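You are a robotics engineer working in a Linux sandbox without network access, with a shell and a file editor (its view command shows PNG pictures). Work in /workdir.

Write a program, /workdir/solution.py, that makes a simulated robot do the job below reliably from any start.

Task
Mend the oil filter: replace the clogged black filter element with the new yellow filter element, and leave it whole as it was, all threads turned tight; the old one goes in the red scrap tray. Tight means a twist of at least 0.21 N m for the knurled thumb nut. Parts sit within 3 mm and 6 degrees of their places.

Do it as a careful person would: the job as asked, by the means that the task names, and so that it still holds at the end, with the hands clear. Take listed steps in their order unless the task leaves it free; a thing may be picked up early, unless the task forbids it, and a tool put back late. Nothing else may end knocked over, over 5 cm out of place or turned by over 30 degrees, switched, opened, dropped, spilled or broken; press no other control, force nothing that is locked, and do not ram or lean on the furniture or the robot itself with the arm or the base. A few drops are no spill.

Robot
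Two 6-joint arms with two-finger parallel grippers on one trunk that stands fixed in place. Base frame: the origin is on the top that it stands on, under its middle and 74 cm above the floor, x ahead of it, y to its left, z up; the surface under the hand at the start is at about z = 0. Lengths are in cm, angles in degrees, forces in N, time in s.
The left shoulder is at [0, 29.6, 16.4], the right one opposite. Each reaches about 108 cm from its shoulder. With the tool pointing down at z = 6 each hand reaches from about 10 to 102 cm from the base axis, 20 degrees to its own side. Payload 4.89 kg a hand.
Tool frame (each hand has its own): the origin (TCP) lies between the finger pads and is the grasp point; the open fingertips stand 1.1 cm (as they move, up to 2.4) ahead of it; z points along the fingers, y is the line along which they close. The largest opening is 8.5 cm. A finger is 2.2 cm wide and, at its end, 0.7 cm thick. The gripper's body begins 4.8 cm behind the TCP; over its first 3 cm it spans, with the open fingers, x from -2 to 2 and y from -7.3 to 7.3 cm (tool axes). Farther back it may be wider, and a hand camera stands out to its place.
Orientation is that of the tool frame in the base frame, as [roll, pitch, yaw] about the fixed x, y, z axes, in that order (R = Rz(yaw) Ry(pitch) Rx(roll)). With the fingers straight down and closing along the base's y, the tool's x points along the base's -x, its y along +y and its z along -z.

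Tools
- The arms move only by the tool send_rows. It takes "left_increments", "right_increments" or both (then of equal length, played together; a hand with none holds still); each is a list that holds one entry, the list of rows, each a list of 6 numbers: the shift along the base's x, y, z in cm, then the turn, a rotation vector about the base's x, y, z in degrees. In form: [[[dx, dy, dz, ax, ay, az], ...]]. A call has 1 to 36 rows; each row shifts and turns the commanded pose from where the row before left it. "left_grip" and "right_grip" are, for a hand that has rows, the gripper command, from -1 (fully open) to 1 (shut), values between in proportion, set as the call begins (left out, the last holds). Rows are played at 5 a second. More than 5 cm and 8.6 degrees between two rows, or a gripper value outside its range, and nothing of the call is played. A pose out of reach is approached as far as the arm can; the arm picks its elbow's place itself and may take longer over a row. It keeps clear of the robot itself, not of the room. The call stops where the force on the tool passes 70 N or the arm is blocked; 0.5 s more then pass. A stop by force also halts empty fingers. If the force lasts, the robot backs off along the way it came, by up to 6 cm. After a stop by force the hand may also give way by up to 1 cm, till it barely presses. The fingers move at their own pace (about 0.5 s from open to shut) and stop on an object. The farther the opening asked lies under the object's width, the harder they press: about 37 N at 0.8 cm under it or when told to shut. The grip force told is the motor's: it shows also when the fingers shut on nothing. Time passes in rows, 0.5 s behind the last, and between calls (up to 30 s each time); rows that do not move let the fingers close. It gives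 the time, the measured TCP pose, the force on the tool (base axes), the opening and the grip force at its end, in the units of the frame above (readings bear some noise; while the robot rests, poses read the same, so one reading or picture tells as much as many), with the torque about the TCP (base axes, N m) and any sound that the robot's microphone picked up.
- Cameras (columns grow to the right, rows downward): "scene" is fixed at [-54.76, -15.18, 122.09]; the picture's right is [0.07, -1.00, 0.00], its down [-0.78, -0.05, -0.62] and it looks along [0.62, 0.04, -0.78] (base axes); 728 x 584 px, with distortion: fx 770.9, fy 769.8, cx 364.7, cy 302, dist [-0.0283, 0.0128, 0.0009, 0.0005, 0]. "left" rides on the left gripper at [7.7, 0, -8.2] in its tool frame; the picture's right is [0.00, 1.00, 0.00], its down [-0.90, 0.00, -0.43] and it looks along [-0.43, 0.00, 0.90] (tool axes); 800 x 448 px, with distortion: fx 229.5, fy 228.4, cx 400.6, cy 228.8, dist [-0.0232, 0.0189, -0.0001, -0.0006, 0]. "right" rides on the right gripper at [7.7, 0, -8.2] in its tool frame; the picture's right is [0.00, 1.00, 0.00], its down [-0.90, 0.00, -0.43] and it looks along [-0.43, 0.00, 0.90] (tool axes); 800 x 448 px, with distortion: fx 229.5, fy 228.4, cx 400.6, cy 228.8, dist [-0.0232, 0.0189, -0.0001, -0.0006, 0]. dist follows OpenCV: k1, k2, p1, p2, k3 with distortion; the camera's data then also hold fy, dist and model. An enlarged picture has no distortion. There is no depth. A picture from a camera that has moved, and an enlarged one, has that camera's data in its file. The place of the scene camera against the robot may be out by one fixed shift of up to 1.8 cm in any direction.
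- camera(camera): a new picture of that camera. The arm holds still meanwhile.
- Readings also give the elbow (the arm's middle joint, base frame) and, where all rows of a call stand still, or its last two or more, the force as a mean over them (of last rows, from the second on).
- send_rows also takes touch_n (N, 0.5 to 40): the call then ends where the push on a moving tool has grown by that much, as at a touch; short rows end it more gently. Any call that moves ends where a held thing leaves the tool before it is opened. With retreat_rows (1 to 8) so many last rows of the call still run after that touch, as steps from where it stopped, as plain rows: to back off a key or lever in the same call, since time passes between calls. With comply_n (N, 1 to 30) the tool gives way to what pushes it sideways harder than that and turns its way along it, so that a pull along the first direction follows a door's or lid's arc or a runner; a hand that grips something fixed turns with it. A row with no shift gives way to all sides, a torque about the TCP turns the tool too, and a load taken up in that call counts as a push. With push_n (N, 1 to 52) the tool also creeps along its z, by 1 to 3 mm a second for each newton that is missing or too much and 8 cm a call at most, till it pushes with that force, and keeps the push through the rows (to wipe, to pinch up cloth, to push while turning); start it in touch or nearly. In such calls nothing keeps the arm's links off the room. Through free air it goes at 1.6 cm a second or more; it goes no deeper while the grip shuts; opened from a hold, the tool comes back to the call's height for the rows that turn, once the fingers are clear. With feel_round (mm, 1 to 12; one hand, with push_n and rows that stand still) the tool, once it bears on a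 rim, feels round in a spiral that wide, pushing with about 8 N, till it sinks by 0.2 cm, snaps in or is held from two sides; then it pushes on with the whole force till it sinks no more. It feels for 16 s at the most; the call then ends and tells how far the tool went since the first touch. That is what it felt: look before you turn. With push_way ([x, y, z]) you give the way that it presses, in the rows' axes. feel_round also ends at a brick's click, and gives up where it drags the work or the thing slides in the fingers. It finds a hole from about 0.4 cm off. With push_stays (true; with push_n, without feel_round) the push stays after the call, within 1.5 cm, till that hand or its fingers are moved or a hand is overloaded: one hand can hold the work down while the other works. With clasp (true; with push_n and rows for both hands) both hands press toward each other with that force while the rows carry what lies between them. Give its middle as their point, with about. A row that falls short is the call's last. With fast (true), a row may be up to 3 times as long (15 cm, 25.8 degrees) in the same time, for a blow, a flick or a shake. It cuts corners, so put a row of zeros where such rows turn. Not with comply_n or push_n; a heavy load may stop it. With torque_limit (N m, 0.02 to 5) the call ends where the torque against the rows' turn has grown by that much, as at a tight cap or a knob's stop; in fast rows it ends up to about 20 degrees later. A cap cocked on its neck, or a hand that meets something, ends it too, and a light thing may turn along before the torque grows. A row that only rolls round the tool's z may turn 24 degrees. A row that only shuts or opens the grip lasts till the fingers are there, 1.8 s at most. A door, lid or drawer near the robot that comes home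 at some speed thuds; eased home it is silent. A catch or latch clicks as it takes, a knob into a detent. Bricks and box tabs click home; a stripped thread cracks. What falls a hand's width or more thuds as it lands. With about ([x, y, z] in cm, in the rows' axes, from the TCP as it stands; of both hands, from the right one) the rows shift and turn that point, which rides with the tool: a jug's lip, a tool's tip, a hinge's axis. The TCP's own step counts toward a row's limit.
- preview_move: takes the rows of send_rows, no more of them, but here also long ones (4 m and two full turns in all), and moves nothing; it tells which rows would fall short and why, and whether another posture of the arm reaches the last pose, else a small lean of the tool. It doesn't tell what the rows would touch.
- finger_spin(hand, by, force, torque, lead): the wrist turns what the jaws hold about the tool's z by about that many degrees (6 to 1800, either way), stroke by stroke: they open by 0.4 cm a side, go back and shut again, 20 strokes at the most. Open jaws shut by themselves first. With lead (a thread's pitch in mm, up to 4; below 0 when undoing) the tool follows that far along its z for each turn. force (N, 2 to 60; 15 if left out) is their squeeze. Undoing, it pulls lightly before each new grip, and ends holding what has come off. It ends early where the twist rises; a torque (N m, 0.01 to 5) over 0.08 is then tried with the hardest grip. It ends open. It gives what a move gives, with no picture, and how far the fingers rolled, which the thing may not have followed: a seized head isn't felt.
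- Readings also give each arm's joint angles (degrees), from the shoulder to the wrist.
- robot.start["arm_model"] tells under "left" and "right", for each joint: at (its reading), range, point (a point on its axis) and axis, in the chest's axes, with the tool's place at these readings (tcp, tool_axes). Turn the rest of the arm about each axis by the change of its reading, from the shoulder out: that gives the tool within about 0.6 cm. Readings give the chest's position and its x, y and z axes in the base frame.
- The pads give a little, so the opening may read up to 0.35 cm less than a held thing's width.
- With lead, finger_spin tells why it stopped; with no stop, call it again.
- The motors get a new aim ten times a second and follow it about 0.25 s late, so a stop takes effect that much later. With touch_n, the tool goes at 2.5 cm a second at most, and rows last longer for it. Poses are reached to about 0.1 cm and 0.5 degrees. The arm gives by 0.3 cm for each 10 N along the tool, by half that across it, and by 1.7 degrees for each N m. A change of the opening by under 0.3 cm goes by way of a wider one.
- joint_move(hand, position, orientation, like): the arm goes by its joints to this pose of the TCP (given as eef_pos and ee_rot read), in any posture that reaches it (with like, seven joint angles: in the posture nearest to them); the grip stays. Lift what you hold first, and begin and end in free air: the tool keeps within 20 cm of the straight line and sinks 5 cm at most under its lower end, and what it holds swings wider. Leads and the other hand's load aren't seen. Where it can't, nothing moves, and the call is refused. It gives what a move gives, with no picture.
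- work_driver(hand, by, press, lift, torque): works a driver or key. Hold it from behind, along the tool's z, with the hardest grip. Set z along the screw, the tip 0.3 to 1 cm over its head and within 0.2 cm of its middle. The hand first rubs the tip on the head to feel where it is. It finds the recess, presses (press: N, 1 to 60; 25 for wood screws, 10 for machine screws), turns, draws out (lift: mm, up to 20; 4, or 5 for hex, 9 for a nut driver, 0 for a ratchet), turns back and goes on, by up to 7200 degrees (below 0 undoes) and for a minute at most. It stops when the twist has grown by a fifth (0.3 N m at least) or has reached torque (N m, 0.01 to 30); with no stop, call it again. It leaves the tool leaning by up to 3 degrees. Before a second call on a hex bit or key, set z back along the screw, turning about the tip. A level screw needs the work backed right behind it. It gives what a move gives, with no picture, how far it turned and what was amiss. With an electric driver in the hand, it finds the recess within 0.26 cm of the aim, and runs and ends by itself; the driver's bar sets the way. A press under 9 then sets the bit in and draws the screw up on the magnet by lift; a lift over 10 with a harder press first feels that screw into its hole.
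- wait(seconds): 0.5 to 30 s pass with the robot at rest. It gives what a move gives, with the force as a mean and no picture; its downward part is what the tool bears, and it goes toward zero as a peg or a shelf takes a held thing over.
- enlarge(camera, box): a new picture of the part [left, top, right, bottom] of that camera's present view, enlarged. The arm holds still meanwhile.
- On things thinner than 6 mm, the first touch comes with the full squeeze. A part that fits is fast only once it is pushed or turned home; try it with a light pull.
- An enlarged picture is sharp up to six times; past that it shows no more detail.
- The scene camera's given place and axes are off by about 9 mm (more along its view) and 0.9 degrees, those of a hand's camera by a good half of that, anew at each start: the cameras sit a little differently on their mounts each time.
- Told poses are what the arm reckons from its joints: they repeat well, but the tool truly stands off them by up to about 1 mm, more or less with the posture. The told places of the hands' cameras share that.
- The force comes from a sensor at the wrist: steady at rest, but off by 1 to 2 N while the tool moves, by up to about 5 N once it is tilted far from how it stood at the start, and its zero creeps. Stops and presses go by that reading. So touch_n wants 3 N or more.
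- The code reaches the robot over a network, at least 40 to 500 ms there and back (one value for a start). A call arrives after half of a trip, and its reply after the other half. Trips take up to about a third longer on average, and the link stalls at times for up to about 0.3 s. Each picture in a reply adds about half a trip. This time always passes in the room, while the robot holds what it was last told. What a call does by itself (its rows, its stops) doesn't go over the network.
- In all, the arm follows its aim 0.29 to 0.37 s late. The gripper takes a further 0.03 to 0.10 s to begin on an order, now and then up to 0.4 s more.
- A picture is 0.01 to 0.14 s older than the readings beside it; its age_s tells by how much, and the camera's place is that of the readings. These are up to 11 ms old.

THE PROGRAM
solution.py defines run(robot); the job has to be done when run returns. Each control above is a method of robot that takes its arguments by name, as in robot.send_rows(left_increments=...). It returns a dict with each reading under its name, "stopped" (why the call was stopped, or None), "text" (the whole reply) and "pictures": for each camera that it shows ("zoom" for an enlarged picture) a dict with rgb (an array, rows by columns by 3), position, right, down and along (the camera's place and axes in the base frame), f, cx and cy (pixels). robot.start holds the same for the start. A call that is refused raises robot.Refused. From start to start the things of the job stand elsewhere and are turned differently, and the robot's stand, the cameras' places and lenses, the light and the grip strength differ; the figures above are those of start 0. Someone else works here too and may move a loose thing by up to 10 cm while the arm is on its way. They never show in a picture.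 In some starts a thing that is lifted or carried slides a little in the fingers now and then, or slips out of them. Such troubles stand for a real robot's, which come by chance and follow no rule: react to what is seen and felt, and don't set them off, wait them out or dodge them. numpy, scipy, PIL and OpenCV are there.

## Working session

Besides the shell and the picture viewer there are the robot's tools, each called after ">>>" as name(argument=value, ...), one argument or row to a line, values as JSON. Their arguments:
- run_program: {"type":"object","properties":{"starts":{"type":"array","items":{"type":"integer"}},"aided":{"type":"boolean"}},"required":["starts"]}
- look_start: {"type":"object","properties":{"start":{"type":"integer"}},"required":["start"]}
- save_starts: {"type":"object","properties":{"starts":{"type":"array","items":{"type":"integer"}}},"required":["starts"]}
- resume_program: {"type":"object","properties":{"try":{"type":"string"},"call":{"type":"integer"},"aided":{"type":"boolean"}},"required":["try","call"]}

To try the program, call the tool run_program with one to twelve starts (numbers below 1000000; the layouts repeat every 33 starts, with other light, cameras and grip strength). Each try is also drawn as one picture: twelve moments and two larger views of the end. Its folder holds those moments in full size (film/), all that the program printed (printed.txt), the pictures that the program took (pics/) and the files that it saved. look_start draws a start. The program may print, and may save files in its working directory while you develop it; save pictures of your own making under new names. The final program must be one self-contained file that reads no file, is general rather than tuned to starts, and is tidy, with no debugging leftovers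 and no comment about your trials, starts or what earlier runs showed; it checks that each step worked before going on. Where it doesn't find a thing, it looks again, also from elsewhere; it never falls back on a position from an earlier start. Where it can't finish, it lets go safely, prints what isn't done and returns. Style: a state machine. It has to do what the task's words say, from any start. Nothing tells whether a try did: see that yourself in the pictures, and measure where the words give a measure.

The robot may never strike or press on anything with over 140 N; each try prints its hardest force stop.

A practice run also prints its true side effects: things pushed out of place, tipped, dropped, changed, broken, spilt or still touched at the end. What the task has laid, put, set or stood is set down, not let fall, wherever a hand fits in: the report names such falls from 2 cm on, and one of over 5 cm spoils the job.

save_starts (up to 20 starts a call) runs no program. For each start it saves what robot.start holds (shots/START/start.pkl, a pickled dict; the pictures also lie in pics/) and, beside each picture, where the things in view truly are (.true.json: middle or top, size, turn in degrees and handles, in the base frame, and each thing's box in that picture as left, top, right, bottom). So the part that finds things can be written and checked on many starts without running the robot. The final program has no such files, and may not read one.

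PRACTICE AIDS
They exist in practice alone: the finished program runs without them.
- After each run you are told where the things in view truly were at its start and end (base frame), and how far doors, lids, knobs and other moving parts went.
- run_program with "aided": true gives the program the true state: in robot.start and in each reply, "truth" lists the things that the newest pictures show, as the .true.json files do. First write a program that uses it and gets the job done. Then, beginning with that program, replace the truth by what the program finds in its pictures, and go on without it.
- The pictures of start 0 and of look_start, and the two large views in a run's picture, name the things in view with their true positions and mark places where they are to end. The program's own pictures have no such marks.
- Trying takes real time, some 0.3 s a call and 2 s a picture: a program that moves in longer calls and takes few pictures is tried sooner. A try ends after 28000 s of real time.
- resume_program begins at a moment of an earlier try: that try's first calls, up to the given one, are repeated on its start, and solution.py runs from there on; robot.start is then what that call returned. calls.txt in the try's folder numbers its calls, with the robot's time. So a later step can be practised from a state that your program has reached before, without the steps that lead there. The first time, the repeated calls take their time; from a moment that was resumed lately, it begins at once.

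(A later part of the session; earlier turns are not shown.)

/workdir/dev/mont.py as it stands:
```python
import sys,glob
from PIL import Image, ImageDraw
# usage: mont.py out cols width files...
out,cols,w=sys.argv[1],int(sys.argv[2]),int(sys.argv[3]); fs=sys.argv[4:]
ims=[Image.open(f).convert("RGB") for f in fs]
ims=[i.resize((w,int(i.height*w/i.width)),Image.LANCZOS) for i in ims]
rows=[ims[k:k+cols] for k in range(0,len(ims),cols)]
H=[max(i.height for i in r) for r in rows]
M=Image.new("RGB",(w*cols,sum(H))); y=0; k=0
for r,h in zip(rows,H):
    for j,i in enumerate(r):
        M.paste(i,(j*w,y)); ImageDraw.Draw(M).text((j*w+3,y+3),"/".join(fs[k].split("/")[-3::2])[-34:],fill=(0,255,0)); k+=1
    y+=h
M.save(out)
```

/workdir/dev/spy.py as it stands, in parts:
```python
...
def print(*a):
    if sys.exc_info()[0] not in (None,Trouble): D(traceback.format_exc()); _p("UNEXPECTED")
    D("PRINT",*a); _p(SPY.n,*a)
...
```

```bash
cd /workdir && awk '{d=$2-p; p=$2; printf "%s:%s%.1f ", $1, substr($4,1,1), d} END{print ""}' runs/038_start429/calls.txt | fold -w 220; grep -v "pull_at_nut\|turn_nut\| tw " runs/039_start429/detail.txt | cut -c1-200 | sed -n 1,140p
```

```text
1:s0.9 2:s2.9 3:s1.3 4:s2.5 5:c0.0 6:s1.2 7:c0.0 8:s2.4 9:c0.0 10:s1.2 11:c0.0 12:s2.4 13:c0.0 14:s1.2 15:c0.0 16:c0.2 17:e0.1 18:s4.1 19:s0.8 20:s0.9 21:s4.3 22:s0.9 23:c0.1 24:e0.1 25:s3.2 26:s0.9 27:e0.0 28:s1.2 29:s3
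.1 30:s0.9 31:e0.1 32:s3.2 33:s0.9 34:e0.0 35:s4.8 36:s4.3 37:s1.5 38:s4.0 39:s0.9 40:c0.1 41:e0.2 42:s3.2 43:s0.8 44:e0.3 45:s1.2 46:s3.1 47:s0.9 48:e0.0 49:s3.2 50:s0.9 51:e0.2 52:s4.6 53:s0.9 54:s1.1 55:s2.7 56:e0.1 5
7:s1.6 58:s0.9 59:s2.8 60:s0.9 61:s0.9 62:s0.9 63:s0.9 64:s1.7 65:e0.1 66:s1.5 67:s3.1 68:s1.0 69:s0.9 70:e0.0 71:s1.1 72:s1.1 73:s13.7 74:s1.1 75:s4.4 76:e0.1 77:w1.3 78:s4.4 79:c0.0 80:e0.8 81:s2.2 82:e0.1 83:s1.2 84:s
1.6 85:s1.1 86:s7.9 87:e0.1 88:s1.6 89:s0.9 90:s0.9 91:s0.9 92:s2.9 93:w1.0 94:s2.7 95:s0.9 96:s4.1 97:s1.1 98:s3.8 99:s1.0 100:s0.8 101:s0.9 102:w1.1 103:s2.7 104:s0.9 105:s4.1 106:s1.1 107:s3.8 108:s0.9 109:w1.1 110:s2
.7 111:s0.9 112:s4.0 113:s1.1 114:s3.9 115:s0.9 116:w1.1 117:s2.7 118:s0.9 119:s4.1 120:s1.1 121:s3.9 122:s0.9 123:s0.9 124:s0.8 125:s0.9 126:w1.1 127:s2.7 128:s0.9 129:s4.0 130:s1.1 131:s3.9 132:s0.9 133:w1.1 134:s2.6 1
35:s0.9 136:s5.0 137:s1.9 138:s3.9 139:s0.9 140:s0.9 141:w1.0 142:s2.7 143:s0.9 144:s4.1 145:s1.1 146:s3.9 147:s0.9 148:w1.0 149:s2.7 150:s0.9 151:s4.1 152:s1.1 153:s3.9 154:s0.9 155:w1.0 156:s2.7 157:s0.9 158:s0.9 159:s
2.5 160:e0.1 161:s2.2 162:e0.1 163:c0.1 164:s1.4 165:s2.8 166:s2.1 167:s1.7 168:e0.0 169:s1.3 170:s1.9 171:e0.0 172:s2.5 173:s1.1 174:e0.1 175:s1.5 176:s0.8 177:s0.9 178:s0.9 179:s5.0 180:s1.9 181:s5.0 182:e0.0 183:s8.1 
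184:e0.0 185:c0.2 186:s1.4 187:s2.8 188:s2.1 189:s1.7 190:e0.1 191:s1.2 192:s1.7 193:e0.0 194:s2.6 195:s1.1 196:e0.0 197:s1.5 198:s0.9 199:s0.9 200:s0.8 201:s5.0 202:s1.7 203:s5.0 204:e0.1 205:s3.9 206:c0.0 207:e0.2 208:
s1.4 209:s2.8 210:c0.1 211:s2.1 212:s1.9 213:e0.0 214:s1.2 215:s1.7 216:e0.1 217:c0.3 218:s3.7 219:s0.9 220:s4.4 221:e0.0 222:s1.1 223:s3.1 224:e0.0 225:s1.1 226:s1.7 227:s1.9 228:e0.0 229:s1.9 230:e0.1 231:s1.0 232:s0.9
 233:s0.9 234:s0.8 235:e0.1 236:s1.0 237:s0.9 238:s0.9 239:s0.9 240:s5.3 241:e0.1 242:s19.6 243:w1.1 244:s1.0 245:e0.1 246:s1.6 247:s1.5 248:e0.1 249:s2.7 250:s1.1 251:s3.6 252:e0.0 253:s1.6 254:s0.8 255:s3.9 256:e0.0 25
7:s1.6 258:s1.7 259:s1.7 260:e0.1 261:s2.1 262:e0.0 263:s1.1 264:s1.0 265:e0.1 266:s1.0 267:s0.9 268:s5.3 269:e0.1 270:s5.9 271:s1.2 272:e0.0 273:s1.2 274:s1.5 275:e0.1 276:s2.6 277:s1.6 278:s6.0 279:e0.0 280:s1.5 281:s0
.9 282:s2.2 283:e0.1 284:s1.5 285:s1.2 286:s1.9 287:e0.1 288:s2.1 289:s1.5 290:e0.0 291:s1.2 292:s0.9 293:e0.1 294:s1.0 295:s1.1 296:s1.5 297:e0.0 298:s1.0 299:s4.1 300:s1.5 301:s3.9 302:s0.9 303:s0.9 304:w1.1 305:s2.7 3
06:s0.8 307:s4.5 308:s1.1 309:s3.9 310:s0.9 311:s0.9 312:w1.0 313:s2.7 314:s0.9 315:s4.1 316:s1.1 317:s3.9 318:s0.9 319:s1.0 320:w1.0 321:s2.7 322:s0.9 323:s4.5 324:s1.1 325:s3.9 326:s0.9 327:w1.0 328:s2.7 329:s0.9 330:s
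4.9 331:s1.1 332:s3.8 333:s0.9 334:w1.1 335:s2.7 336:s0.9 337:s4.0 338:s1.1 339:s3.9 340:s0.9 341:w1.1 342:s2.7 343:s0.9 344:s5.3 345:s1.6 346:s3.8 347:s0.9 348:s1.0 349:w1.0 350:s2.7 351:s0.9 352:s4.3 353:s1.1 354:s2.7 
355:s0.9 356:w1.0 357:s1.7 358:s1.1 359:s1.1 360:s1.0 361:s1.1 362:s1.1 363:s1.1 364:s1.1 365:s1.1 366:s1.1 367:s1.0 368:s1.1 369:e0.1 370:s1.8 371:s3.0 372:e0.0 373:c0.4 374:s6.2 375:s1.9 
  0    0.0  look_round
  1    0.9   survey
 17   16.1    examine right thumb nut True [ 17.49 -10.38  13.42   0.     0.     0.  ] sup 0.95 lik 0.93 ERR [-0.91 -0.48  0.62] 0 
 17   16.1    -> None [ 17.49 -10.38] [27.57 -8.69  2.9   0.    0.    0.  ] [  4.98  17.37   1.4  138.65   0.     0.  ] 208 sup 0 lik 0.96 [2.3s]
 17   16.1  learn_left_camera
 21   27.7   hover left [14.59 -9.61 24.   75.    0.    0.  ] clr 7.8 45 
 25   32.1   hover left [ 17.49 -10.38  18.5  -15.     0.     0.  ] clr 3.6 45 
 29   37.4   hover left [  14.59   -9.61   24.   -105.      0.      0.  ] clr 7.8 45 
 32   41.8   hover left [  17.49  -10.38   18.5  -195.      0.      0.  ] clr 3.6 45 
 34   42.6   learn_camera left [18.49 -9.8 ] [-0.02  0.12 -0.13 -0.08 -0.14  0.11] [1.02 1.   0.97] sup 1.0 lik 0.92 [5.3s]
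 34   42.6  learn_right_camera
 38   59.2   hover right [ 18.49 -12.8   24.   180.     0.     0.  ] clr 7.8 -45 
 42   63.6   hover right [18.49 -9.8  18.5  90.    0.    0.  ] clr 3.6 -45 
 46   69.3   hover right [ 18.49 -12.8   24.    -0.     0.     0.  ] clr 7.8 -45 
 49   73.6   hover right [ 18.49  -9.8   18.5  -90.     0.     0.  ] clr 3.6 -45 
 51   74.5   learn_camera right [18.44 -9.96] [0.48 0.42 0.61 0.48 0.11 0.02] [1.05 1.   0.95] sup 1.0 lik 0.94 [5.0s]
 53   81.6     hover right [ 18.44  -9.96  14.4  -90.     0.     0.  ] clr 6.3 -45 
 53   81.6    arc (np.float64(-104.18), np.float64(195.82)) 
 56   85.5    examine right thumb nut True [18.44 -9.92 12.88  0.    0.    0.  ] sup 1.0 lik 0.82 ERR [ 0.04 -0.02  0.08] 0 
 73  106.3   gauge_stud . [18.41 -9.89] 
 73  106.3   learn_camera right [18.44 -9.95] [ 0.44  0.42  0.57  0.47 -0.02  0.02] [1.05 1.   0.95] sup 1.0 lik 0.94 [6.4s]
 73  106.3  get_element_ready
 73  106.3   bring_in_reach new element
 73  106.3    pick_up right new element [[ 27.57  -8.69   4.8  180.     0.     0.  ]]
 74  121.5     hover right new element [ 27.57  -8.69   4.8  180.     0.     0.  ] clr 0.8 -45 
 77  127.0     examine right new element True [28.57 -8.06  2.9   0.    0.    0.  ] sup 1.0 lik 0.98 ERR [ 0.07 -0.06  0.  ] 0 
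 81  132.2     examine right new element True [28.56 -8.1   2.9   0.    0.    0.  ] sup 1.0 lik 0.98 ERR [ 0.06 -0.1   0.  ] 0 
 85  137.0     measure_grasp right True [-0.03  0.08 -1.99  0.1 ] [28.48 -8.19 17.85] sup 0.93 lik 0.86 ERR [ 0.08 -0.09 -0.05] 0 
 85  137.0    set_aside right
 85  137.0     free_spot right (array([ 26., -26.]), '.') 
 86  139.6     hover right [ 26.   -25.92   4.89 165.    -0.1    0.  ] clr 6.6 -45 
 87  139.6     measure_grasp right True [-0.04  0.08 -1.99  0.1 ] [ 25.88 -25.96  17.88] sup 0.95 lik 0.88 ERR [ 0.08 -0.06 -0.02] 0 
 88  139.6     is_bare True 
 92  148.2         ! stopped in row 5 (right hand): touch [25.89, -25.89, 4.87] [-0.3, -0.1, 0.7] 4.32
 93  148.2      measure_grasp right True [-0.05  0.07 -1.96  0.1 ] [ 25.92 -25.97   2.91] sup 0.95 lik 0.9 ERR [ 0.12 -0.07  0.01] 0 
 93  148.2     lower right 0.01 [-0.3 -0.1  0.7] sup 0 lik 0 
 96  151.2     examine right new element True [ 25.87 -25.91   2.9  165.     0.     0.  ] sup 1.0 lik 0.99 ERR [ 0.07 -0.01  0.  ] 0 
 96  151.2  remove_nut
 96  151.2   lift_off thumb nut
 96  151.2    unscrew
 97  153.8      hover right [ 18.41  -9.89  14.4  165.     0.     0.  ] clr 9.0 -45 
 97  153.8     arc (np.float64(-104.06), np.float64(195.94)) 
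100  162.3     examine right thumb nut True [18.43 -9.93 12.88  0.    0.    0.  ] sup 1.0 lik 0.92 ERR [ 0.03 -0.03  0.08] 0 
167  294.9    measure_grasp right True [ 0.1   0.07 -1.68 -0.4 ] [ 18.38 -10.03  18.13] sup 1.0 lik 0.94 ERR [ 0.08 -0.13 -0.07] 0 
167  294.9   set_aside right
167  294.9    free_spot right (array([ 32., -18.]), '.') 
168  297.4    hover right [  31.96  -17.89    2.53 -105.      0.4     0.  ] clr 4.2 -45 
169  297.4    measure_grasp right True [ 0.11  0.08 -1.68 -0.4 ] [ 31.99 -17.93  18.11] sup 0.94 lik 0.84 ERR [ 0.09 -0.13  0.01] 0 
170  297.4    is_bare True 
174  305.8        ! stopped in row 6 (right hand): touch [31.92, -17.85, 2.52] [-0.4, -0.3, 1.0] 3.19
175  305.8     measure_grasp right True [ 0.1   0.06 -1.67 -0.4 ] [ 31.96 -17.94   0.85] sup 0.96 lik 0.95 ERR [ 0.06 -0.04 -0.05] 0 
175  305.8    lower right -0.0 [-0.4 -0.3  1. ] sup 0 lik 0 
178  309.0    examine right thumb nut True [  31.91  -17.89    0.85 -105.      0.      0.  ] sup 0.99 lik 0.96 ERR [ 0.01  0.01 -0.05] 0 
178  309.0   bring_in_reach thumb nut
178  309.0  remove_housing
178  309.0   lift_off housing
179  312.1    hover right [  18.41   -9.89    9.   -105.      0.      0.  ] clr 4.0 -45 
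181  313.4    examine right housing True [ 18.41 -10.03   7.92   0.     0.     0.  ] sup 0.91 lik 0.93 ERR [ 0.01 -0.13 -0.18] 0 
186  327.1    measure_grasp right True [ 0.06  0.09 -0.99  0.2 ] [ 18.46 -10.    18.77] sup 0.83 lik 0.81 ERR [ 0.06 -0.   -0.03] 0 
186  327.1   set_aside right
186  327.1    free_spot right (array([ 38., -28.]), '.') 
187  330.4    hover right [  37.93  -27.92    4.89 -105.     -0.2     0.  ] clr 4.9 -45 
188  330.4    measure_grasp right True [ 0.09  0.05 -1.01  0.2 ] [ 38.03 -28.03  18.79] sup 0.91 lik 0.83 ERR [ 0.03 -0.03 -0.01] 0 
189  330.4    is_bare True 
193  338.8        ! stopped in row 6 (right hand): touch [37.98, -27.83, 4.86] [-1.3, -0.4, 0.1] 5.76
194  338.8     measure_grasp right True [ 0.07  0.07 -0.97  0.2 ] [ 38.02 -27.93   3.89] sup 0.88 lik 0.85 ERR [ 0.02 -0.03 -0.01] 0 
194  338.8    lower right -0.01 [-1.3 -0.4  0.1] sup 0 lik 0 
197  341.9    examine right housing True [  37.97  -27.88    3.9  -105.      0.      0.  ] sup 0.97 lik 0.92 ERR [-0.03  0.02  0.  ] 0 
197  341.9   bring_in_reach housing
197  341.9  scrap_old_element
197  341.9   lift_off old element
198  345.8    hover right [  18.41   -9.89    9.   -105.      0.      0.  ] clr 3.6 -45 
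200  346.9    examine right old element True [18.44 -9.91  7.09  0.    0.    0.  ] sup 0.99 lik 0.83 ERR [ 0.04 -0.01 -0.01] 0 
206  361.4    measure_grasp right True [ 0.07  0.07 -1.96 -0.3 ] [18.5  -9.96 17.84] sup 0.94 lik 0.38 ERR [0.1  0.04 0.04] 0 
206  361.4   put_in_tray right
207  369.1    hover right [  5.06  17.33   5.26 105.     0.3    0.  ] clr 2.7 -45 
208  369.1    find_tray right None [  6.11  17.73   1.4  138.87   0.     0.  ] sup 0 lik 0.98 
209  369.1    measure_grasp right True [-0.   -0.08 -1.97 -0.3 ] [ 5.3  17.44 17.83] sup 0.94 lik 0.21 ERR [ 0.1  -0.06  0.03] 0 
214  377.8        ! stopped in row 6 (right hand): touch [5.27, 17.55, 5.26] [-0.8, -0.4, 0.6] 4.39
215  377.8     measure_grasp right True [-0.03 -0.01 -1.96 -0.3 ] [ 5.3  17.51  3.3 ] sup 0.96 lik 0.96 ERR [ 0.1  -0.09  0.  ] 0 
215  377.8    lower right 0.0 [-0.8 -0.4  0.6] sup 0 lik 0 
218  380.9    examine right old element True [  5.31  17.53   3.33 105.    -0.01   0.  ] sup 0.99 lik 0.79 ERR [ 0.11 -0.07  0.03] 0 
219  380.9   find_tray right None [  6.09  17.69   1.4  138.78   0.     0.  ] sup 0 lik 0.98 
219  380.9  fit_new_element
219  380.9   slide_on new element
219  380.9    bring_in_reach new element
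219  380.9    pick_up right new element .
220  385.9     hover right new element [ 25.87 -25.91   4.8  105.     0.     0.  ] clr 3.7 -45 
223  391.2     examine right new element True [ 25.88 -25.95   2.9  165.     0.     0.  ] sup 1.0 lik 0.99 ERR [ 0.08 -0.05  0.  ] 0 
227  396.4     examine right new element True [ 25.87 -25.96   2.9  165.     0.     0.  ] sup 0.99 lik 0.98 ERR [ 0.07 -0.06  0.  ] 0 
231  401.1     measure_grasp right True [ 0.05  0.02 -1.9   0.2 ] [ 25.86 -25.97  17.88] sup 0.93 lik 0.88 ERR [ 0.06 -0.17 -0.02] 0 
232  403.4    hover right [ 18.45  -9.93   9.   105.    -0.2    0.  ] clr 4.2 -45 
233  403.4    measure_grasp right True [-0.01  0.   -1.84  0.2 ] [18.38 -9.98 17.88] sup 0.96 lik 0.87 ERR [ 0.08 -0.18  0.08] 0 
236  405.5    measure_grasp right True [ 0.01  0.03 -1.85  0.2 ] [18.37 -9.86 16.83] sup 0.95 lik 0.86 ERR [ 0.07 -0.16  0.03] 0 
239  412.9        ! stopped in row 23 (right hand): touch [18.42, -9.98, 10.01] [0.1, -1.7, -1.1] 4.32
240  412.9     measure_grasp right True [ 0.05 -0.01 -1.93  0.2 ] [18.41 -9.93  8.08] sup 0.93 lik 0.84 ERR [ 0.01 -0.13 -0.02] 0 
240  412.9    lower right 0.98 [ 0.1 -1.7 -1.1] sup 0 lik 0 
241  431.2       ! the right tool went since the first touch: [-0.12, -0.13, -0.02] [18.32, -10.07, 8.96] [4.2, 2.1, 8.5] 4.27
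242  432.3    FELL SHORT 5 [ 18.42  -9.98  10.01 104.6   -0.1    0.  ] [ 18.32 -10.06   8.96 103.1   -1.3   -1.3 ] [4.4 2.2 8.9] [45.5, -13.0, 0.0, 142.6, 131.3, 89.6, -57.6]
243  433.4        ! stopped in row 3 (right hand): touch [18.32, -10.04, 8.96] [2.7, 0.9, -0.4] 4.27
244  433.4     measure_grasp right True [ 0.02 -0.02 -1.86  0.2 ] [18.37 -9.97  7.1 ] sup 0.89 lik 0.85 ERR [ 0.07 -0.07  0.  ] 1 
244  433.4    lower right 0.0 [ 2.7  0.9 -0.4] sup 0 lik 0 
247  436.3   examine right new element True [ 18.41 -10.08   7.24   0.     0.     0.  ] sup 0.99 lik 0.92 ERR [ 0.11 -0.18  0.14] 0 
247  436.3  fit_housing
247  436.3   slide_on housing
247  436.3    bring_in_reach housing
247  436.3    pick_up right housing .
248  440.0     hover right housing [ 37.97 -27.88   4.8  105.     0.     0.  ] clr 7.7 -45 
251  444.7     examine right housing True [  38.03  -27.99    3.9  -105.      0.      0.  ] sup 0.84 lik 0.95 ERR [ 0.03 -0.09  0.  ] 0 
255  451.4     examine right housing True [  38.01  -27.95    3.9  -105.      0.      0.  ] sup 0.88 lik 0.89 ERR [ 0.01 -0.05  0.  ] 0 
259  456.9     measure_grasp right True [-0.06 -0.03 -0.8   0.  ] [ 37.93 -27.98  18.89] sup 0.88 lik 0.8 ERR [ 0.03 -0.08 -0.01] 0 
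260  459.8    hover right [ 18.37  -9.84   8.9  105.     0.     0.  ] clr 3.8 -45 
261  459.8    measure_grasp right True [-0.03 -0.   -0.82  0.  ] [18.31 -9.86 18.87] sup 0.86 lik 0.85 ERR [ 0.01 -0.06 -0.03] 0 
263  461.1    measure_grasp right True [-0.02 -0.01 -0.82  0.  ] [18.44 -9.89 17.74] sup 0.86 lik 0.85 ERR [ 0.04 -0.09 -0.06] 0 
266  469.2        ! stopped in row 6 (right hand): touch [18.41, -9.9, 8.89] [-1.1, -0.5, 1.2] 5.76
267  469.2     measure_grasp right True [-0.04 -0.01 -0.83  0.  ] [18.43 -9.94  8.06] sup 0.85 lik 0.84 ERR [ 0.03 -0.04 -0.04] 0 
267  469.2    lower right -0.04 [-1.1 -0.5  1.2] sup 0 lik 0 
270  472.0   examine right housing True [ 18.46 -10.01   8.21   0.     0.     0.  ] sup 0.85 lik 0.9 ERR [ 0.06 -0.11  0.11] 0 
270  472.0  fit_nut
270  472.0   screw_down
270  472.0    bring_in_reach thumb nut
270  472.0    pick_up right thumb nut .
271  474.9     hover right thumb nut [ 31.91 -17.89   2.5  105.     0.     0.  ] clr 3.7 -45 
274  482.0     examine right thumb nut True [  31.94  -17.94    0.85 -105.      0.      0.  ] sup 1.0 lik 0.98 ERR [ 0.04 -0.04 -0.05] 0 
277  485.8     examine right thumb nut True [  31.93  -17.92    0.85 -105.      0.      0.  ] sup 0.98 lik 0.98 ERR [ 0.03 -0.02 -0.05] 0 
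281  490.6     measure_grasp right True [ 0.01 -0.01 -1.7  -0.1 ] [ 31.85 -17.93  18.08] sup 0.98 lik 0.93 ERR [ 0.05 -0.03 -0.02] 0 
282  492.8     hover right [ 18.41  -9.89  14.4  105.     0.     0.  ] clr 9.4 -45 
282  492.8    arc (np.float64(-104.06), np.float64(195.94)) 
282  492.8    set_nut_on_stud 195.94
284  495.9     measure_grasp right True [ 0.07  0.1  -1.68 -0.1 ] [18.34 -9.98 18.13] sup 0.98 lik 0.95 ERR [ 0.04 -0.08  0.03] 0 
286  497.2     measure_grasp right True [ 0.04  0.1  -1.68 -0.1 ] [18.47 -9.86 14.74] sup 0.98 lik 0.95 ERR [ 0.07 -0.06 -0.06] 0 
292  503.6         ! stopped in row 4 (right hand): touch [18.5, -9.78, 15.62] [-0.6, -1.4, 0.1] 3.19
293  503.6      measure_grasp right True [ 0.07  0.1  -1.68 -0.1 ] [18.47 -9.9  13.94] sup 0.97 lik 0.94 ERR [ 0.07 -0.1   0.04] 0 
293  503.6     lower right 0.19 [-0.6 -1.4  0.1] sup 0 lik 0 
356  633.7        ! stopped in row 6 (right hand): the torque grew by the amount asked [18.4, -9.92, 14.42] [-1.3, -1.6, 0.0] 3.07
356  633.7   tighten 45.94
372  651.5   PRINT The thumb nut is tightened with 0.39 N m.
373  651.5   examine right thumb nut True [18.41 -9.98 12.89  0.    0.    0.  ] sup 1.0 lik 0.9 ERR [ 0.01 -0.08  0.09] 0 
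373  651.5  check_work
375  656.6   hover right [ 5.31 17.53 23.8  45.    0.    0.  ] clr 6.3 -45 
```

```bash
cd /workdir && rm -f /tmp/m.png; python3 dev/mont.py /tmp/m.png 9 170 $(ls runs/038_start429/pics/*.png | tail -54) $(ls runs/038_start422/pics/*.png | tail -54 | head -18)
```

```text
(no output)
```

View /tmp/m.png

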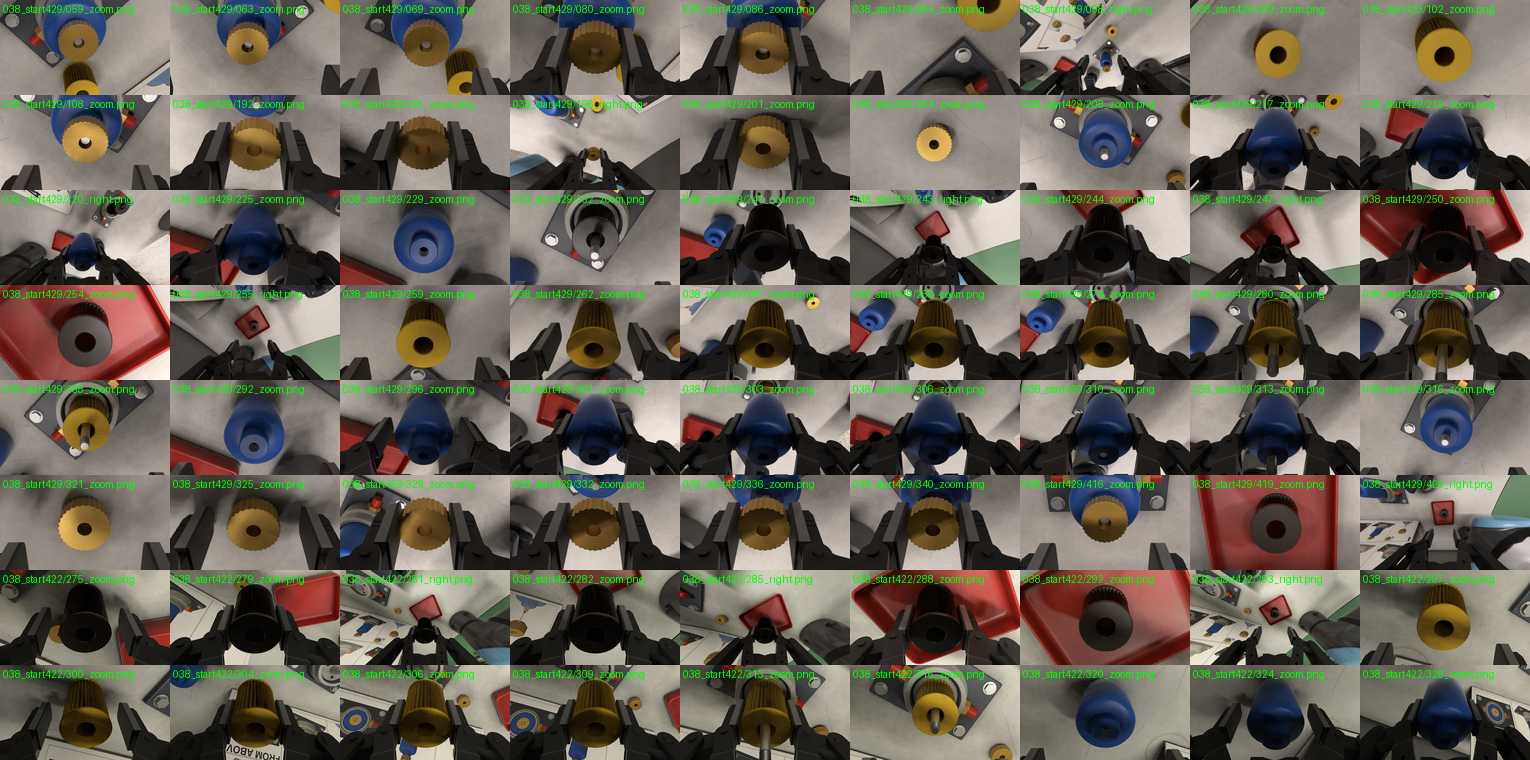

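```bash
cd /workdir; cat > solution.py <<'E'
def run(robot):
    print(robot.start.get("stopped"))
    print(robot.start["text"][:1500])
E
```

```text
(no output)
```

>>> resume_program(
  try="038_start429",
  call=270,
  aided=true,
)

```text
start 429: the program ran to its end; ended at 460 s after 0 calls; force stops 1, the hardest at 70 N; side effects: of can is still touched; picture: runs/040_start429/film.png
truly, at the start (base frame, cm): yellow filter element middle [28.5, -8.0, 2.9], turned 40.0 degrees; blue filter housing middle [18.4, -9.9, 8.1], turned -45.0 degrees; knurled thumb nut middle [18.4, -9.9, 12.8], turned -45.0 degrees; red scrap tray top [5.9, 17.8, 0.4], turned -41.0 degrees; leaflet middle [43.1, 1.5, 13.3], turned -45.0 degrees
truly, at the end (base frame, cm): yellow filter element middle [18.4, -10.0, 7.1], turned 44.0 degrees; blue filter housing middle [18.4, -10.0, 8.1], turned -138.0 degrees; knurled thumb nut middle [28.0, -23.9, 0.9], turned -168.0 degrees; clogged black filter element middle [5.0, 17.6, 3.3], turned -105.0 degrees; red scrap tray top [5.9, 17.8, 0.4], turned -41.0 degrees; leaflet middle [43.1, 1.5, 13.3], turned -45.0 degrees; red scrap tray middle [5.9, 17.8, 1.4], turned -41.0 degrees
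stopped in row 5 (right hand): it sank and bears again, or is held from two sides; the commanded pose is now the measured one
time_s: 460.4
left_eef_pos: [14.21, 14.81, 64.06]
left_ee_rot: [-179.9, 0.2, 135.2]
left_ft_force: [0.0, 0.7, 0.8]
left_mean force: [0.06, 0.54, 0.7]
left_ft_torque: [-0.1, 0.0, 0.0]
left_grip_width: 8.52
left_gripper_force: 0.1
left_joint angles: [44.9, -13.3, 0.0, 52.3, 39.2, 89.9, 0.1]
left_elbow: [-1.4, 48.42, 57.8]
right_eef_pos: [18.54, -9.99, 8.91]
right_ee_rot: [-179.7, 0.3, -15.1]
right_ft_force: [-0.8, 1.1, 0.1]
right_mean force: [-0.41, -0.52, 5.29]
right_ft_torque: [0.04, -0.15, -0.02]
right_grip_width: 5.69
right_gripper_force: 30.5
right_joint angles: [45.3, -11.9, 0.0, 141.3, 129.5, 89.6, -119.5]
right_elbow: [-0.69, -47.69, 57.99]
right joints allow a turn about the tool's z of: [290.0, -50.0]
the right tool went since the first touch: [0.06, -0.12, -0.04]
chest position: [-0.02, -0.01, 16.4]
chest axes: [[1.0, 0.0, 0.0], [0.0, 1.0, 0.0], [0.0, 0.0, 1.0]]
stops so far: 1, the hardest at 70 N
stopped in row 5 (right hand): it sank and bears again, or is held from two sides; the commanded pose is now the measured one
```

```bash
cd /workdir && cp dev/solution_038.py solution.py
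```

```text
(no output)
```

```bash
cd /workdir && grep -l "stops so far" runs/*/detail.txt | head -20; for f in $(grep -l "stops so far" runs/*/detail.txt | head -8); do echo == $f; n=$(grep -n "stops so far" $f | head -1 | cut -d: -f1); sed -n "$((n-3)),$((n))p" $f | cut -c1-260; done; echo; grep -h "since the first touch" runs/0[23]*/detail.txt | cut -c1-220 | tail -40
```

```text
runs/023_start210/detail.txt
runs/028_start220/detail.txt
== runs/023_start210/detail.txt
217  449.6    measure_grasp right True [-0.11  0.05 -0.96  0.  ] [ 6.09 -9.92 18.84] sup 0.82 lik 0.85 ERR [ 0.09  0.18 -0.06] 0 
217  449.6   set_aside right
217  449.6    free_spot right (array([48., 18.]), '.') [3.0s]
218  458.3        ! the right forearm leant on something, up to 103 N | hardest press of base, trunk or arm so far: 65 N | stops so far: 1 | stopped in row 18 (right hand [46.75, 17.31, 19.77] [-0.5, 0.5, 0.3] 5.76
== runs/028_start220/detail.txt
174  286.3    hover right [   9.91  -13.92    2.41 -105.     -0.3     0.  ] clr 5.3 -45 
175  286.3    measure_grasp right True [ 0.04  0.09 -1.55  0.3 ] [  9.98 -14.03  18.19] sup 1.0 lik 0.96 ERR [ 0.08 -0.13 -0.01] 0 
176  286.3    is_bare True 
179  293.4        ! stops so far: 1, the hardest at 70 N | stopped in row 10 (right hand): the force on the tool passed its limit at 70 N (the readings are from after the [9.92, -13.88, 2.38] [-0.2, 0.1, -0.2] 3.09

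375  662.7       ! the right tool went since the first touch: [-0.16, 0.05, 0.0] [30.96, -4.9, 16.29] [-1.2, 2.5, 8.7] 5.68
378  681.7       ! the right tool went since the first touch: [0.13, 0.31, -0.05] [31.1, -4.58, 16.24] [1.5, -0.4, 6.1] 5.68
381  690.5       ! the right tool went since the first touch: [0.31, 0.02, -0.03] | stopped in row 5 (right hand): it sank and bears again, or is held from two sides [31.37, -4.59, 16.2] [-1.1, 0.7, 1.0] 5.68
406  723.2       ! the right tool went since the first touch: [-0.06, -0.04, -2.04] | stopped in row 5 (right hand): it sank and bears again, or is held from two sides [31.33, -4.94, 15.08] [-0.7, -0.9, 0.4] 5.68
409  731.6       ! the right tool went since the first touch: [-0.02, 0.13, 0.0] | stopped in row 5 (right hand): it sank and bears again, or is held from two sides [31.33, -4.79, 15.08] [-0.1, -1.6, 0.1] 5.68
412  750.6       ! the right tool went since the first touch: [-0.12, -0.05, -0.01] [31.22, -4.85, 15.06] [3.1, -5.5, 5.7] 5.68
415  761.8       ! the right tool went since the first touch: [-0.06, -0.18, 0.03] | stopped in row 5 (right hand): it sank and bears again, or is held from two sides [31.15, -5.04, 15.08] [0.9, -0.6, 0.3] 5.68
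428  780.8       ! the right tool went since the first touch: [-0.19, 0.07, -2.03] | stopped in row 5 (right hand): it sank and bears again, or is held from two sides [31.21, -4.87, 15.01] [0.0, -0.5, 0.7] 5.68
431  787.8       ! the right tool went since the first touch: [0.08, -0.15, 0.02] | stopped in row 5 (right hand): it sank and bears again, or is held from two sides [31.32, -5.01, 15.04] [-1.1, 1.1, 0.8] 5.68
434  795.6       ! the right tool went since the first touch: [-0.18, 0.05, 0.02] | stopped in row 5 (right hand): it sank and bears again, or is held from two sides [31.14, -4.94, 15.06] [0.7, -0.6, 0.7] 5.68
437  814.6       ! the right tool went since the first touch: [0.2, 0.05, -0.05] [31.36, -4.89, 14.94] [-9.0, -7.0, 7.8] 5.68
485  883.6       ! the right tool went since the first touch: [-0.04, 0.09, -0.72] | stopped in row 5 (right hand): it sank and bears again, or is held from two sides [30.93, -4.93, 16.23] [-0.4, 0.4, 0.9] 5.8
429  664.0       ! the right tool went since the first touch: [0.36, -0.16, -2.02] | stopped in row 5 (right hand): it sank and bears again, or is held from two sides [16.14, -10.05, 10.36] [-0.7, 1.5, 1.3] 5.7
432  669.4       ! the right tool went since the first touch: [0.04, -0.06, 0.02] | stopped in row 5 (right hand): it sank and bears again, or is held from two sides [16.19, -10.12, 10.41] [-0.5, 1.9, 0.7] 5.7
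435  683.7       ! the right tool went since the first touch: [-0.19, 0.08, -0.7] | stopped in row 5 (right hand): it sank and bears again, or is held from two sides [15.98, -10.02, 9.68] [-1.0, 0.9, 1.2] 5.7
438  690.5       ! the right tool went since the first touch: [-0.1, -0.03, -0.02] | stopped in row 5 (right hand): it sank and bears again, or is held from two sides [15.9, -10.05, 9.67] [0.9, 2.3, -1.1] 5.7
441  811.2       ! the right tool went since the first touch: [0.02, -0.18, 0.02] | stopped in row 5 (right hand): it sank and bears again, or is held from two sides [16.04, -10.15, 8.96] [0.1, 0.7, 0.2] 4.36
263  447.5       ! the right tool went since the first touch: [-0.09, -0.15, 0.03] | stopped in row 5 (right hand): it sank and bears again, or is held from two sides [30.98, -5.16, 9.04] [0.5, 1.4, 0.9] 4.32
335  565.2       ! the right tool went since the first touch: [-0.02, -0.09, 0.0] | stopped in row 5 (right hand): it sank and bears again, or is held from two sides [31.05, -5.06, 9.03] [-0.7, 0.2, 1.3] 5.71
350  560.7       ! the right tool went since the first touch: [-0.03, -0.11, 0.0] | stopped in row 5 (right hand): it sank and bears again, or is held from two sides [30.91, -5.03, 9.01] [0.5, 0.7, 1.9] 5.71
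331  559.8       ! the right tool went since the first touch: [-0.14, -0.03, 0.0] | stopped in row 5 (right hand): it sank and bears again, or is held from two sides [10.98, -0.03, 9.0] [0.8, 0.3, -0.4] 5.81
395  762.4       ! the right tool went since the first touch: [-0.09, -0.17, 0.04] | stopped in row 5 (right hand): it sank and bears again, or is held from two sides [10.95, -10.2, 9.06] [0.9, 0.6, -0.3] 4.22
433  833.8       ! the right tool went since the first touch: [-0.1, -0.09, -0.02] | stopped in row 5 (right hand): it sank and bears again, or is held from two sides [10.98, -10.21, 8.96] [0.1, -0.6, -0.2] 5.79
292  498.6       ! the right tool went since the first touch: [-0.02, -0.02, -1.34] | stopped in row 5 (right hand): it sank and bears again, or is held from two sides [31.0, -4.96, 8.94] [-0.1, 0.5, 0.9] 5.8
353  653.3       ! the right tool went since the first touch: [0.04, 0.16, 0.0] [21.11, -4.84, 8.95] [3.7, -18.8, 10.0] 4.41
336  621.9       ! the right tool went since the first touch: [-0.04, -0.04, -0.58] | stopped in row 5 (right hand): it sank and bears again, or is held from two sides [5.91, -10.02, 8.92] [0.1, -0.6, 1.2] 5.75
222  442.8       ! the right tool went since the first touch: [0.01, -0.04, 0.01] [26.14, -10.07, 8.99] [2.7, 4.5, 8.8] 4.25
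265  520.2       ! the right tool went since the first touch: [-0.01, 0.01, -0.62] | stopped in row 5 (right hand): it sank and bears again, or is held from two sides [26.08, -10.01, 9.0] [0.4, 0.9, 1.2] 5.71
251  468.6       ! the right tool went since the first touch: [0.05, -0.1, 0.0] [11.15, -5.11, 9.05] [0.7, -0.4, 5.6] 4.41
280  527.3       ! the right tool went since the first touch: [-0.01, -0.18, -0.02] [11.04, -5.18, 9.0] [5.4, 16.3, 0.2] 5.71
249  444.3       ! the right tool went since the first touch: [-0.04, -0.21, 0.03] | stopped in row 5 (right hand): it sank and bears again, or is held from two sides [16.07, -10.22, 9.07] [-0.4, 1.2, 0.8] 4.39
278  487.7       ! the right tool went since the first touch: [-0.05, -0.06, -2.48] | stopped in row 5 (right hand): it sank and bears again, or is held from two sides [16.04, -9.9, 9.02] [0.0, -0.5, 1.0] 5.71
250  519.4       ! the right tool went since the first touch: [0.0, -0.06, 0.01] [31.09, -5.02, 9.01] [-2.8, -1.2, 8.9] 4.29
280  570.9       ! the right tool went since the first touch: [-0.02, -0.02, -1.35] | stopped in row 5 (right hand): it sank and bears again, or is held from two sides [31.06, -5.03, 8.98] [-0.2, -0.1, 0.6] 5.73
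313  651.7       ! the right tool went since the first touch: [0.05, -0.18, 0.02] | stopped in row 5 (right hand): it sank and bears again, or is held from two sides [16.05, -10.14, 8.97] [-0.3, 0.5, 0.5] 4.41
340  701.4       ! the right tool went since the first touch: [0.09, -0.17, -0.02] | stopped in row 5 (right hand): it sank and bears again, or is held from two sides [16.09, -10.15, 8.99] [0.5, 0.1, 0.5] 5.71
251  435.1       ! the right tool went since the first touch: [-0.12, -0.11, 0.01] | stopped in row 5 (right hand): it sank and bears again, or is held from two sides [10.93, -10.19, 9.04] [1.0, 0.6, 1.0] 4.4
278  475.6       ! the right tool went since the first touch: [-0.08, -0.08, -2.45] | stopped in row 5 (right hand): it sank and bears again, or is held from two sides [10.98, -10.01, 8.95] [0.2, -0.3, 2.0] 5.72
293  516.2       ! the right tool went since the first touch: [-0.05, -0.06, -0.59] | stopped in row 5 (right hand): it sank and bears again, or is held from two sides [5.99, -10.06, 8.94] [-0.2, -1.0, 0.6] 5.73
241  431.2       ! the right tool went since the first touch: [-0.12, -0.13, -0.02] [18.32, -10.07, 8.96] [4.2, 2.1, 8.5] 4.27
```

```bash
cd /workdir && grep -n "stops so far" runs/028_start220/detail.txt | head -2; n=$(grep -n "stops so far" runs/028_start220/detail.txt | head -1 | cut -d: -f1); sed -n "$((n-8)),$((n+5))p" runs/028_start220/detail.txt | cut -c1-260; grep -n "def lower" -A 8 runs/028_start220/solution.py; echo; echo "TCP z at touch when standing the nut:"; grep -h -A1 "touch \[" runs/03[179]*/detail.txt runs/02[49]*/detail.txt | grep "touch \[" | grep " 3\.[0-9]*$" | sed 's/.*stopped in row \([0-9]*\).*touch \[[^,]*, [^,]*, \([^]]*\)\].*/\2 row\1/' | sort -n | awk '$1<4' | tr '\n' ';'
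```

```text
68:179  293.4        ! stops so far: 1, the hardest at 70 N | stopped in row 10 (right hand): the force on the tool passed its limit at 70 N (the readings are from after the [9.92, -13.88, 2.38] [-0.2, 0.1, -0.2] 3.09
71:181  294.6       ! stops so far: 1, the hardest at 70 N [9.93, -13.86, 2.37] [-0.1, 0.6, 0.0] 5.61
164  269.8     turn_nut False [-0.3 -0.1  3.5] -0.01 
170  280.6     pull_at_nut 1.2 [-0.2  0.3 -0.7] [ 26.04 -10.07  15.1 ] 13.65 
173  284.0    measure_grasp right True [ 0.04  0.11 -1.56  0.3 ] [ 26.12 -10.15  18.17] sup 1.0 lik 0.96 ERR [ 0.12 -0.15 -0.03] 0 
173  284.0   set_aside right
173  284.0    free_spot right (array([ 10., -14.]), '.') 
174  286.3    hover right [   9.91  -13.92    2.41 -105.     -0.3     0.  ] clr 5.3 -45 
175  286.3    measure_grasp right True [ 0.04  0.09 -1.55  0.3 ] [  9.98 -14.03  18.19] sup 1.0 lik 0.96 ERR [ 0.08 -0.13 -0.01] 0 
176  286.3    is_bare True 
179  293.4        ! stops so far: 1, the hardest at 70 N | stopped in row 10 (right hand): the force on the tool passed its limit at 70 N (the readings are from after the [9.92, -13.88, 2.38] [-0.2, 0.1, -0.2] 3.09
180  293.4     measure_grasp right True [-0.01  0.1  -1.51  0.3 ] [ 10.02 -13.91   0.87] sup 1.0 lik 0.95 ERR [ 0.12 -0.11 -0.03] 0 
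180  293.4    lower right 0.02 [-0.2  0.1 -0.2] sup 0 lik 0 
181  294.6       ! stops so far: 1, the hardest at 70 N [9.93, -13.86, 2.37] [-0.1, 0.6, 0.0] 5.61
182  296.5       ! stops so far: 1, the hardest at 70 N [9.89, -13.91, 19.78] [-0.7, 0.9, 0.2] 5.61
183  296.5    examine right thumb nut True [  10.03  -13.87    0.85 -105.      0.      0.  ] sup 1.0 lik 0.95 ERR [ 0.13 -0.07 -0.05] 0 
1253:    def lower(self, hand, z, step=0.4):
1254-        """Lower the load till it bears on something; returns how far its middle then is above z."""
1255-        hand.feel(z - 0.7 - hand.load_pose()[2], 4, step)
1256-        self.measure_grasp(hand)
1257-        return hand.load_pose()[2] - z
1258-
1259-    def let_go(self, hand, place):
1260-        """Leave the load where it is and rise clear of it."""
1261-        part = hand.load

TCP z at touch when standing the nut:
2.16 row4;2.17 row3;2.35 row10;2.37 row10;2.37 row6;2.38 row10;2.38 row6;2.38 row6;2.39 row10;2.39 row6;2.39 row6;2.41 row6;2.41 row6;2.42 row6;2.43 row10;2.43 row3;2.43 row5;2.44 row10;2.44 row10;2.44 row6;2.44 row6;2.44 row6;2.44 row6;2.45 row6;2.46 row10;2.47 row11;2.47 row5;2.48 row6;2.49 row10;2.5 row5;2.5 row6;2.51 row5;2.51 row6;2.52 row6;2.52 row6;2.52 row6;2.53 row10;2.54 row6;2.57 row10;2.59 row5;2.68 row6;2.82 row6;2.84 row7;3.02 row5;3.09 row7;3.15 row7;
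```

```bash
cd /workdir && cat > solution.py <<'E'
def run(robot):
    print("\n".join(l for l in robot.start["text"].split("\n") if not l.startswith(("left_", "chest"))))
E
```

```text
(no output)
```

>>> resume_program(
  try="038_start429",
  call=167,
  aided=true,
)

```text
start 429: the program ran to its end; ended at 289 s after 0 calls; force stops 1, the hardest at 70 N; side effects: of nut is still touched; picture: runs/041_start429/film.png
truly, at the start (base frame, cm): yellow filter element middle [28.5, -8.0, 2.9], turned 40.0 degrees; blue filter housing middle [18.4, -9.9, 8.1], turned -45.0 degrees; knurled thumb nut middle [18.4, -9.9, 12.8], turned -45.0 degrees; red scrap tray top [5.9, 17.8, 0.4], turned -41.0 degrees; leaflet middle [43.1, 1.5, 13.3], turned -45.0 degrees
truly, at the end (base frame, cm): yellow filter element middle [32.2, -12.6, 2.9], turned 40.0 degrees; blue filter housing middle [18.4, -9.9, 8.1], turned -45.0 degrees; knurled thumb nut middle [28.0, -23.9, 0.9], turned -168.0 degrees; red scrap tray top [5.9, 17.8, 0.4], turned -41.0 degrees; leaflet middle [43.1, 1.5, 13.3], turned -45.0 degrees
time_s: 288.9
right_eef_pos: [27.99, -23.88, 2.36]
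right_ee_rot: [179.8, 0.1, 74.8]
right_ft_force: [-0.4, -0.3, 0.2]
right_ft_torque: [0.08, -0.1, 0.02]
right_grip_width: 3.17
right_gripper_force: 31.3
right_joint angles: [11.5, -11.0, 0.0, 154.7, 143.8, 90.2, 116.7]
right_elbow: [-2.1, -42.9, 58.11]
right joints allow a turn about the tool's z of: [50.0, -290.0]
stops so far: 1, the hardest at 70 N
stopped in row 6 (right hand): the force on the tool changed by as much as was asked; the commanded pose now lies on the row's line, as far along as the tool got
```

```bash
cd /workdir && cp dev/solution_038.py solution.py
```

```text
(no output)
```

```bash
cd /workdir && cat > solution.py <<'E'
def run(robot):
    print("\n".join(l for l in robot.start["text"].split("\n") if not l.startswith(("left_", "chest"))))
E
```

```text
(no output)
```

>>> resume_program(
  try="038_start429",
  call=166,
  aided=true,
)

```text
start 429: the program ran to its end; ended at 287 s after 0 calls; force stops 1, the hardest at 70 N; side effects: of nut is still touched; picture: runs/042_start429/film.png
truly, at the start (base frame, cm): yellow filter element middle [28.5, -8.0, 2.9], turned 40.0 degrees; blue filter housing middle [18.4, -9.9, 8.1], turned -45.0 degrees; knurled thumb nut middle [18.4, -9.9, 12.8], turned -45.0 degrees; red scrap tray top [5.9, 17.8, 0.4], turned -41.0 degrees; leaflet middle [43.1, 1.5, 13.3], turned -45.0 degrees
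truly, at the end (base frame, cm): yellow filter element middle [32.2, -12.6, 2.9], turned 40.0 degrees; blue filter housing middle [18.4, -9.9, 8.1], turned -45.0 degrees; knurled thumb nut middle [28.0, -23.9, 1.5], turned -168.0 degrees; red scrap tray top [5.9, 17.8, 0.4], turned -41.0 degrees; leaflet middle [43.1, 1.5, 13.3], turned -45.0 degrees
time_s: 287.2
right_eef_pos: [27.98, -23.89, 3.03]
right_ee_rot: [179.8, 0.1, 74.9]
right_ft_force: [-0.4, -0.2, -0.7]
right_ft_torque: [0.02, -0.06, 0.02]
right_grip_width: 3.17
right_gripper_force: 31.3
right_joint angles: [11.6, -12.7, 0.0, 154.1, 141.5, 90.2, 116.7]
right_elbow: [-3.3, -43.2, 57.91]
right joints allow a turn about the tool's z of: [50.0, -290.0]
stops so far: 1, the hardest at 70 N
```

```bash
cd /workdir && cp dev/solution_038.py solution.py
```

```text
(no output)
```

```bash
cd /workdir && cat > solution.py <<'E'
def run(robot):
    print("\n".join(l for l in robot.start["text"].split("\n") if not l.startswith(("left_", "chest"))))
E
```

```text
(no output)
```

>>> resume_program(
  try="038_start429",
  call=135,
  aided=true,
)

```text
start 429: the program ran to its end; ended at 229 s after 0 calls; force stops 1, the hardest at 70 N; side effects: of nut is still touched; picture: runs/043_start429/film.png
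truly, at the start (base frame, cm): yellow filter element middle [28.5, -8.0, 2.9], turned 40.0 degrees; blue filter housing middle [18.4, -9.9, 8.1], turned -45.0 degrees; knurled thumb nut middle [18.4, -9.9, 12.8], turned -45.0 degrees; red scrap tray top [5.9, 17.8, 0.4], turned -41.0 degrees; leaflet middle [43.1, 1.5, 13.3], turned -45.0 degrees
truly, at the end (base frame, cm): yellow filter element middle [32.2, -12.6, 2.9], turned 40.0 degrees; blue filter housing middle [18.4, -9.9, 8.1], turned -45.0 degrees; knurled thumb nut middle [18.4, -9.9, 13.4], turned 14.0 degrees; red scrap tray top [5.9, 17.8, 0.4], turned -41.0 degrees; leaflet middle [43.1, 1.5, 13.3], turned -45.0 degrees; red scrap tray middle [5.9, 17.8, 1.4], turned -41.0 degrees
time_s: 228.6
right_eef_pos: [18.4, -9.87, 14.99]
right_ee_rot: [-179.9, -0.1, 75.8]
right_ft_force: [-0.8, -0.6, -0.1]
right_ft_torque: [0.05, -0.09, 0.01]
right_grip_width: 3.19
right_gripper_force: 31.5
right_joint angles: [45.9, -18.3, 0.0, 134.9, 116.6, 89.9, 150.1]
right_elbow: [-3.8, -51.1, 56.71]
right joints allow a turn about the tool's z of: [20.0, -320.0]
stops so far: 1, the hardest at 70 N
```

```bash
cd /workdir && cp dev/solution_038.py solution.py
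```

```text
(no output)
```

```bash
cd /workdir && cat > solution.py <<'E'
def run(robot):
    print("\n".join(l for l in robot.start["text"].split("\n") if not l.startswith(("left_", "chest"))))
E
```

```text
(no output)
```

>>> resume_program(
  try="038_start429",
  call=75,
  aided=true,
)

```text
start 429: the program ran to its end; ended at 119 s after 0 calls; force stops 1, the hardest at 70 N; side effects: none; picture: runs/044_start429/film.png
truly, at the start (base frame, cm): yellow filter element middle [28.5, -8.0, 2.9], turned 40.0 degrees; blue filter housing middle [18.4, -9.9, 8.1], turned -45.0 degrees; knurled thumb nut middle [18.4, -9.9, 12.8], turned -45.0 degrees; red scrap tray top [5.9, 17.8, 0.4], turned -41.0 degrees; leaflet middle [43.1, 1.5, 13.3], turned -45.0 degrees
truly, at the end (base frame, cm): yellow filter element middle [32.2, -12.6, 2.9], turned 40.0 degrees; blue filter housing middle [18.4, -9.9, 8.1], turned -45.0 degrees; knurled thumb nut middle [18.4, -9.9, 12.8], turned -45.0 degrees; red scrap tray top [5.9, 17.8, 0.4], turned -41.0 degrees; leaflet middle [43.1, 1.5, 13.3], turned -45.0 degrees; red scrap tray middle [5.9, 17.8, 1.4], turned -41.0 degrees
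time_s: 118.6
right_eef_pos: [27.76, -8.84, 10.62]
right_ee_rot: [179.8, 0.0, 0.0]
right_ft_force: [-0.9, -0.1, 0.2]
right_ft_torque: [0.02, -0.12, 0.02]
right_grip_width: 6.79
right_gripper_force: 0.1
right_joint angles: [37.0, -5.0, 0.0, 132.6, 127.4, 90.1, -143.0]
right_elbow: [2.6, -43.7, 58.71]
right joints allow a turn about the tool's z of: [310.0, -30.0]
stops so far: 1, the hardest at 70 N
```

```bash
cd /workdir && cp dev/solution_038.py solution.py
```

```text
(no output)
```

```bash
cd /workdir && cat > solution.py <<'E'
def run(robot):
    print("\n".join(l for l in robot.start["text"].split("\n") if not l.startswith(("left_", "chest"))))
E
```

```text
(no output)
```

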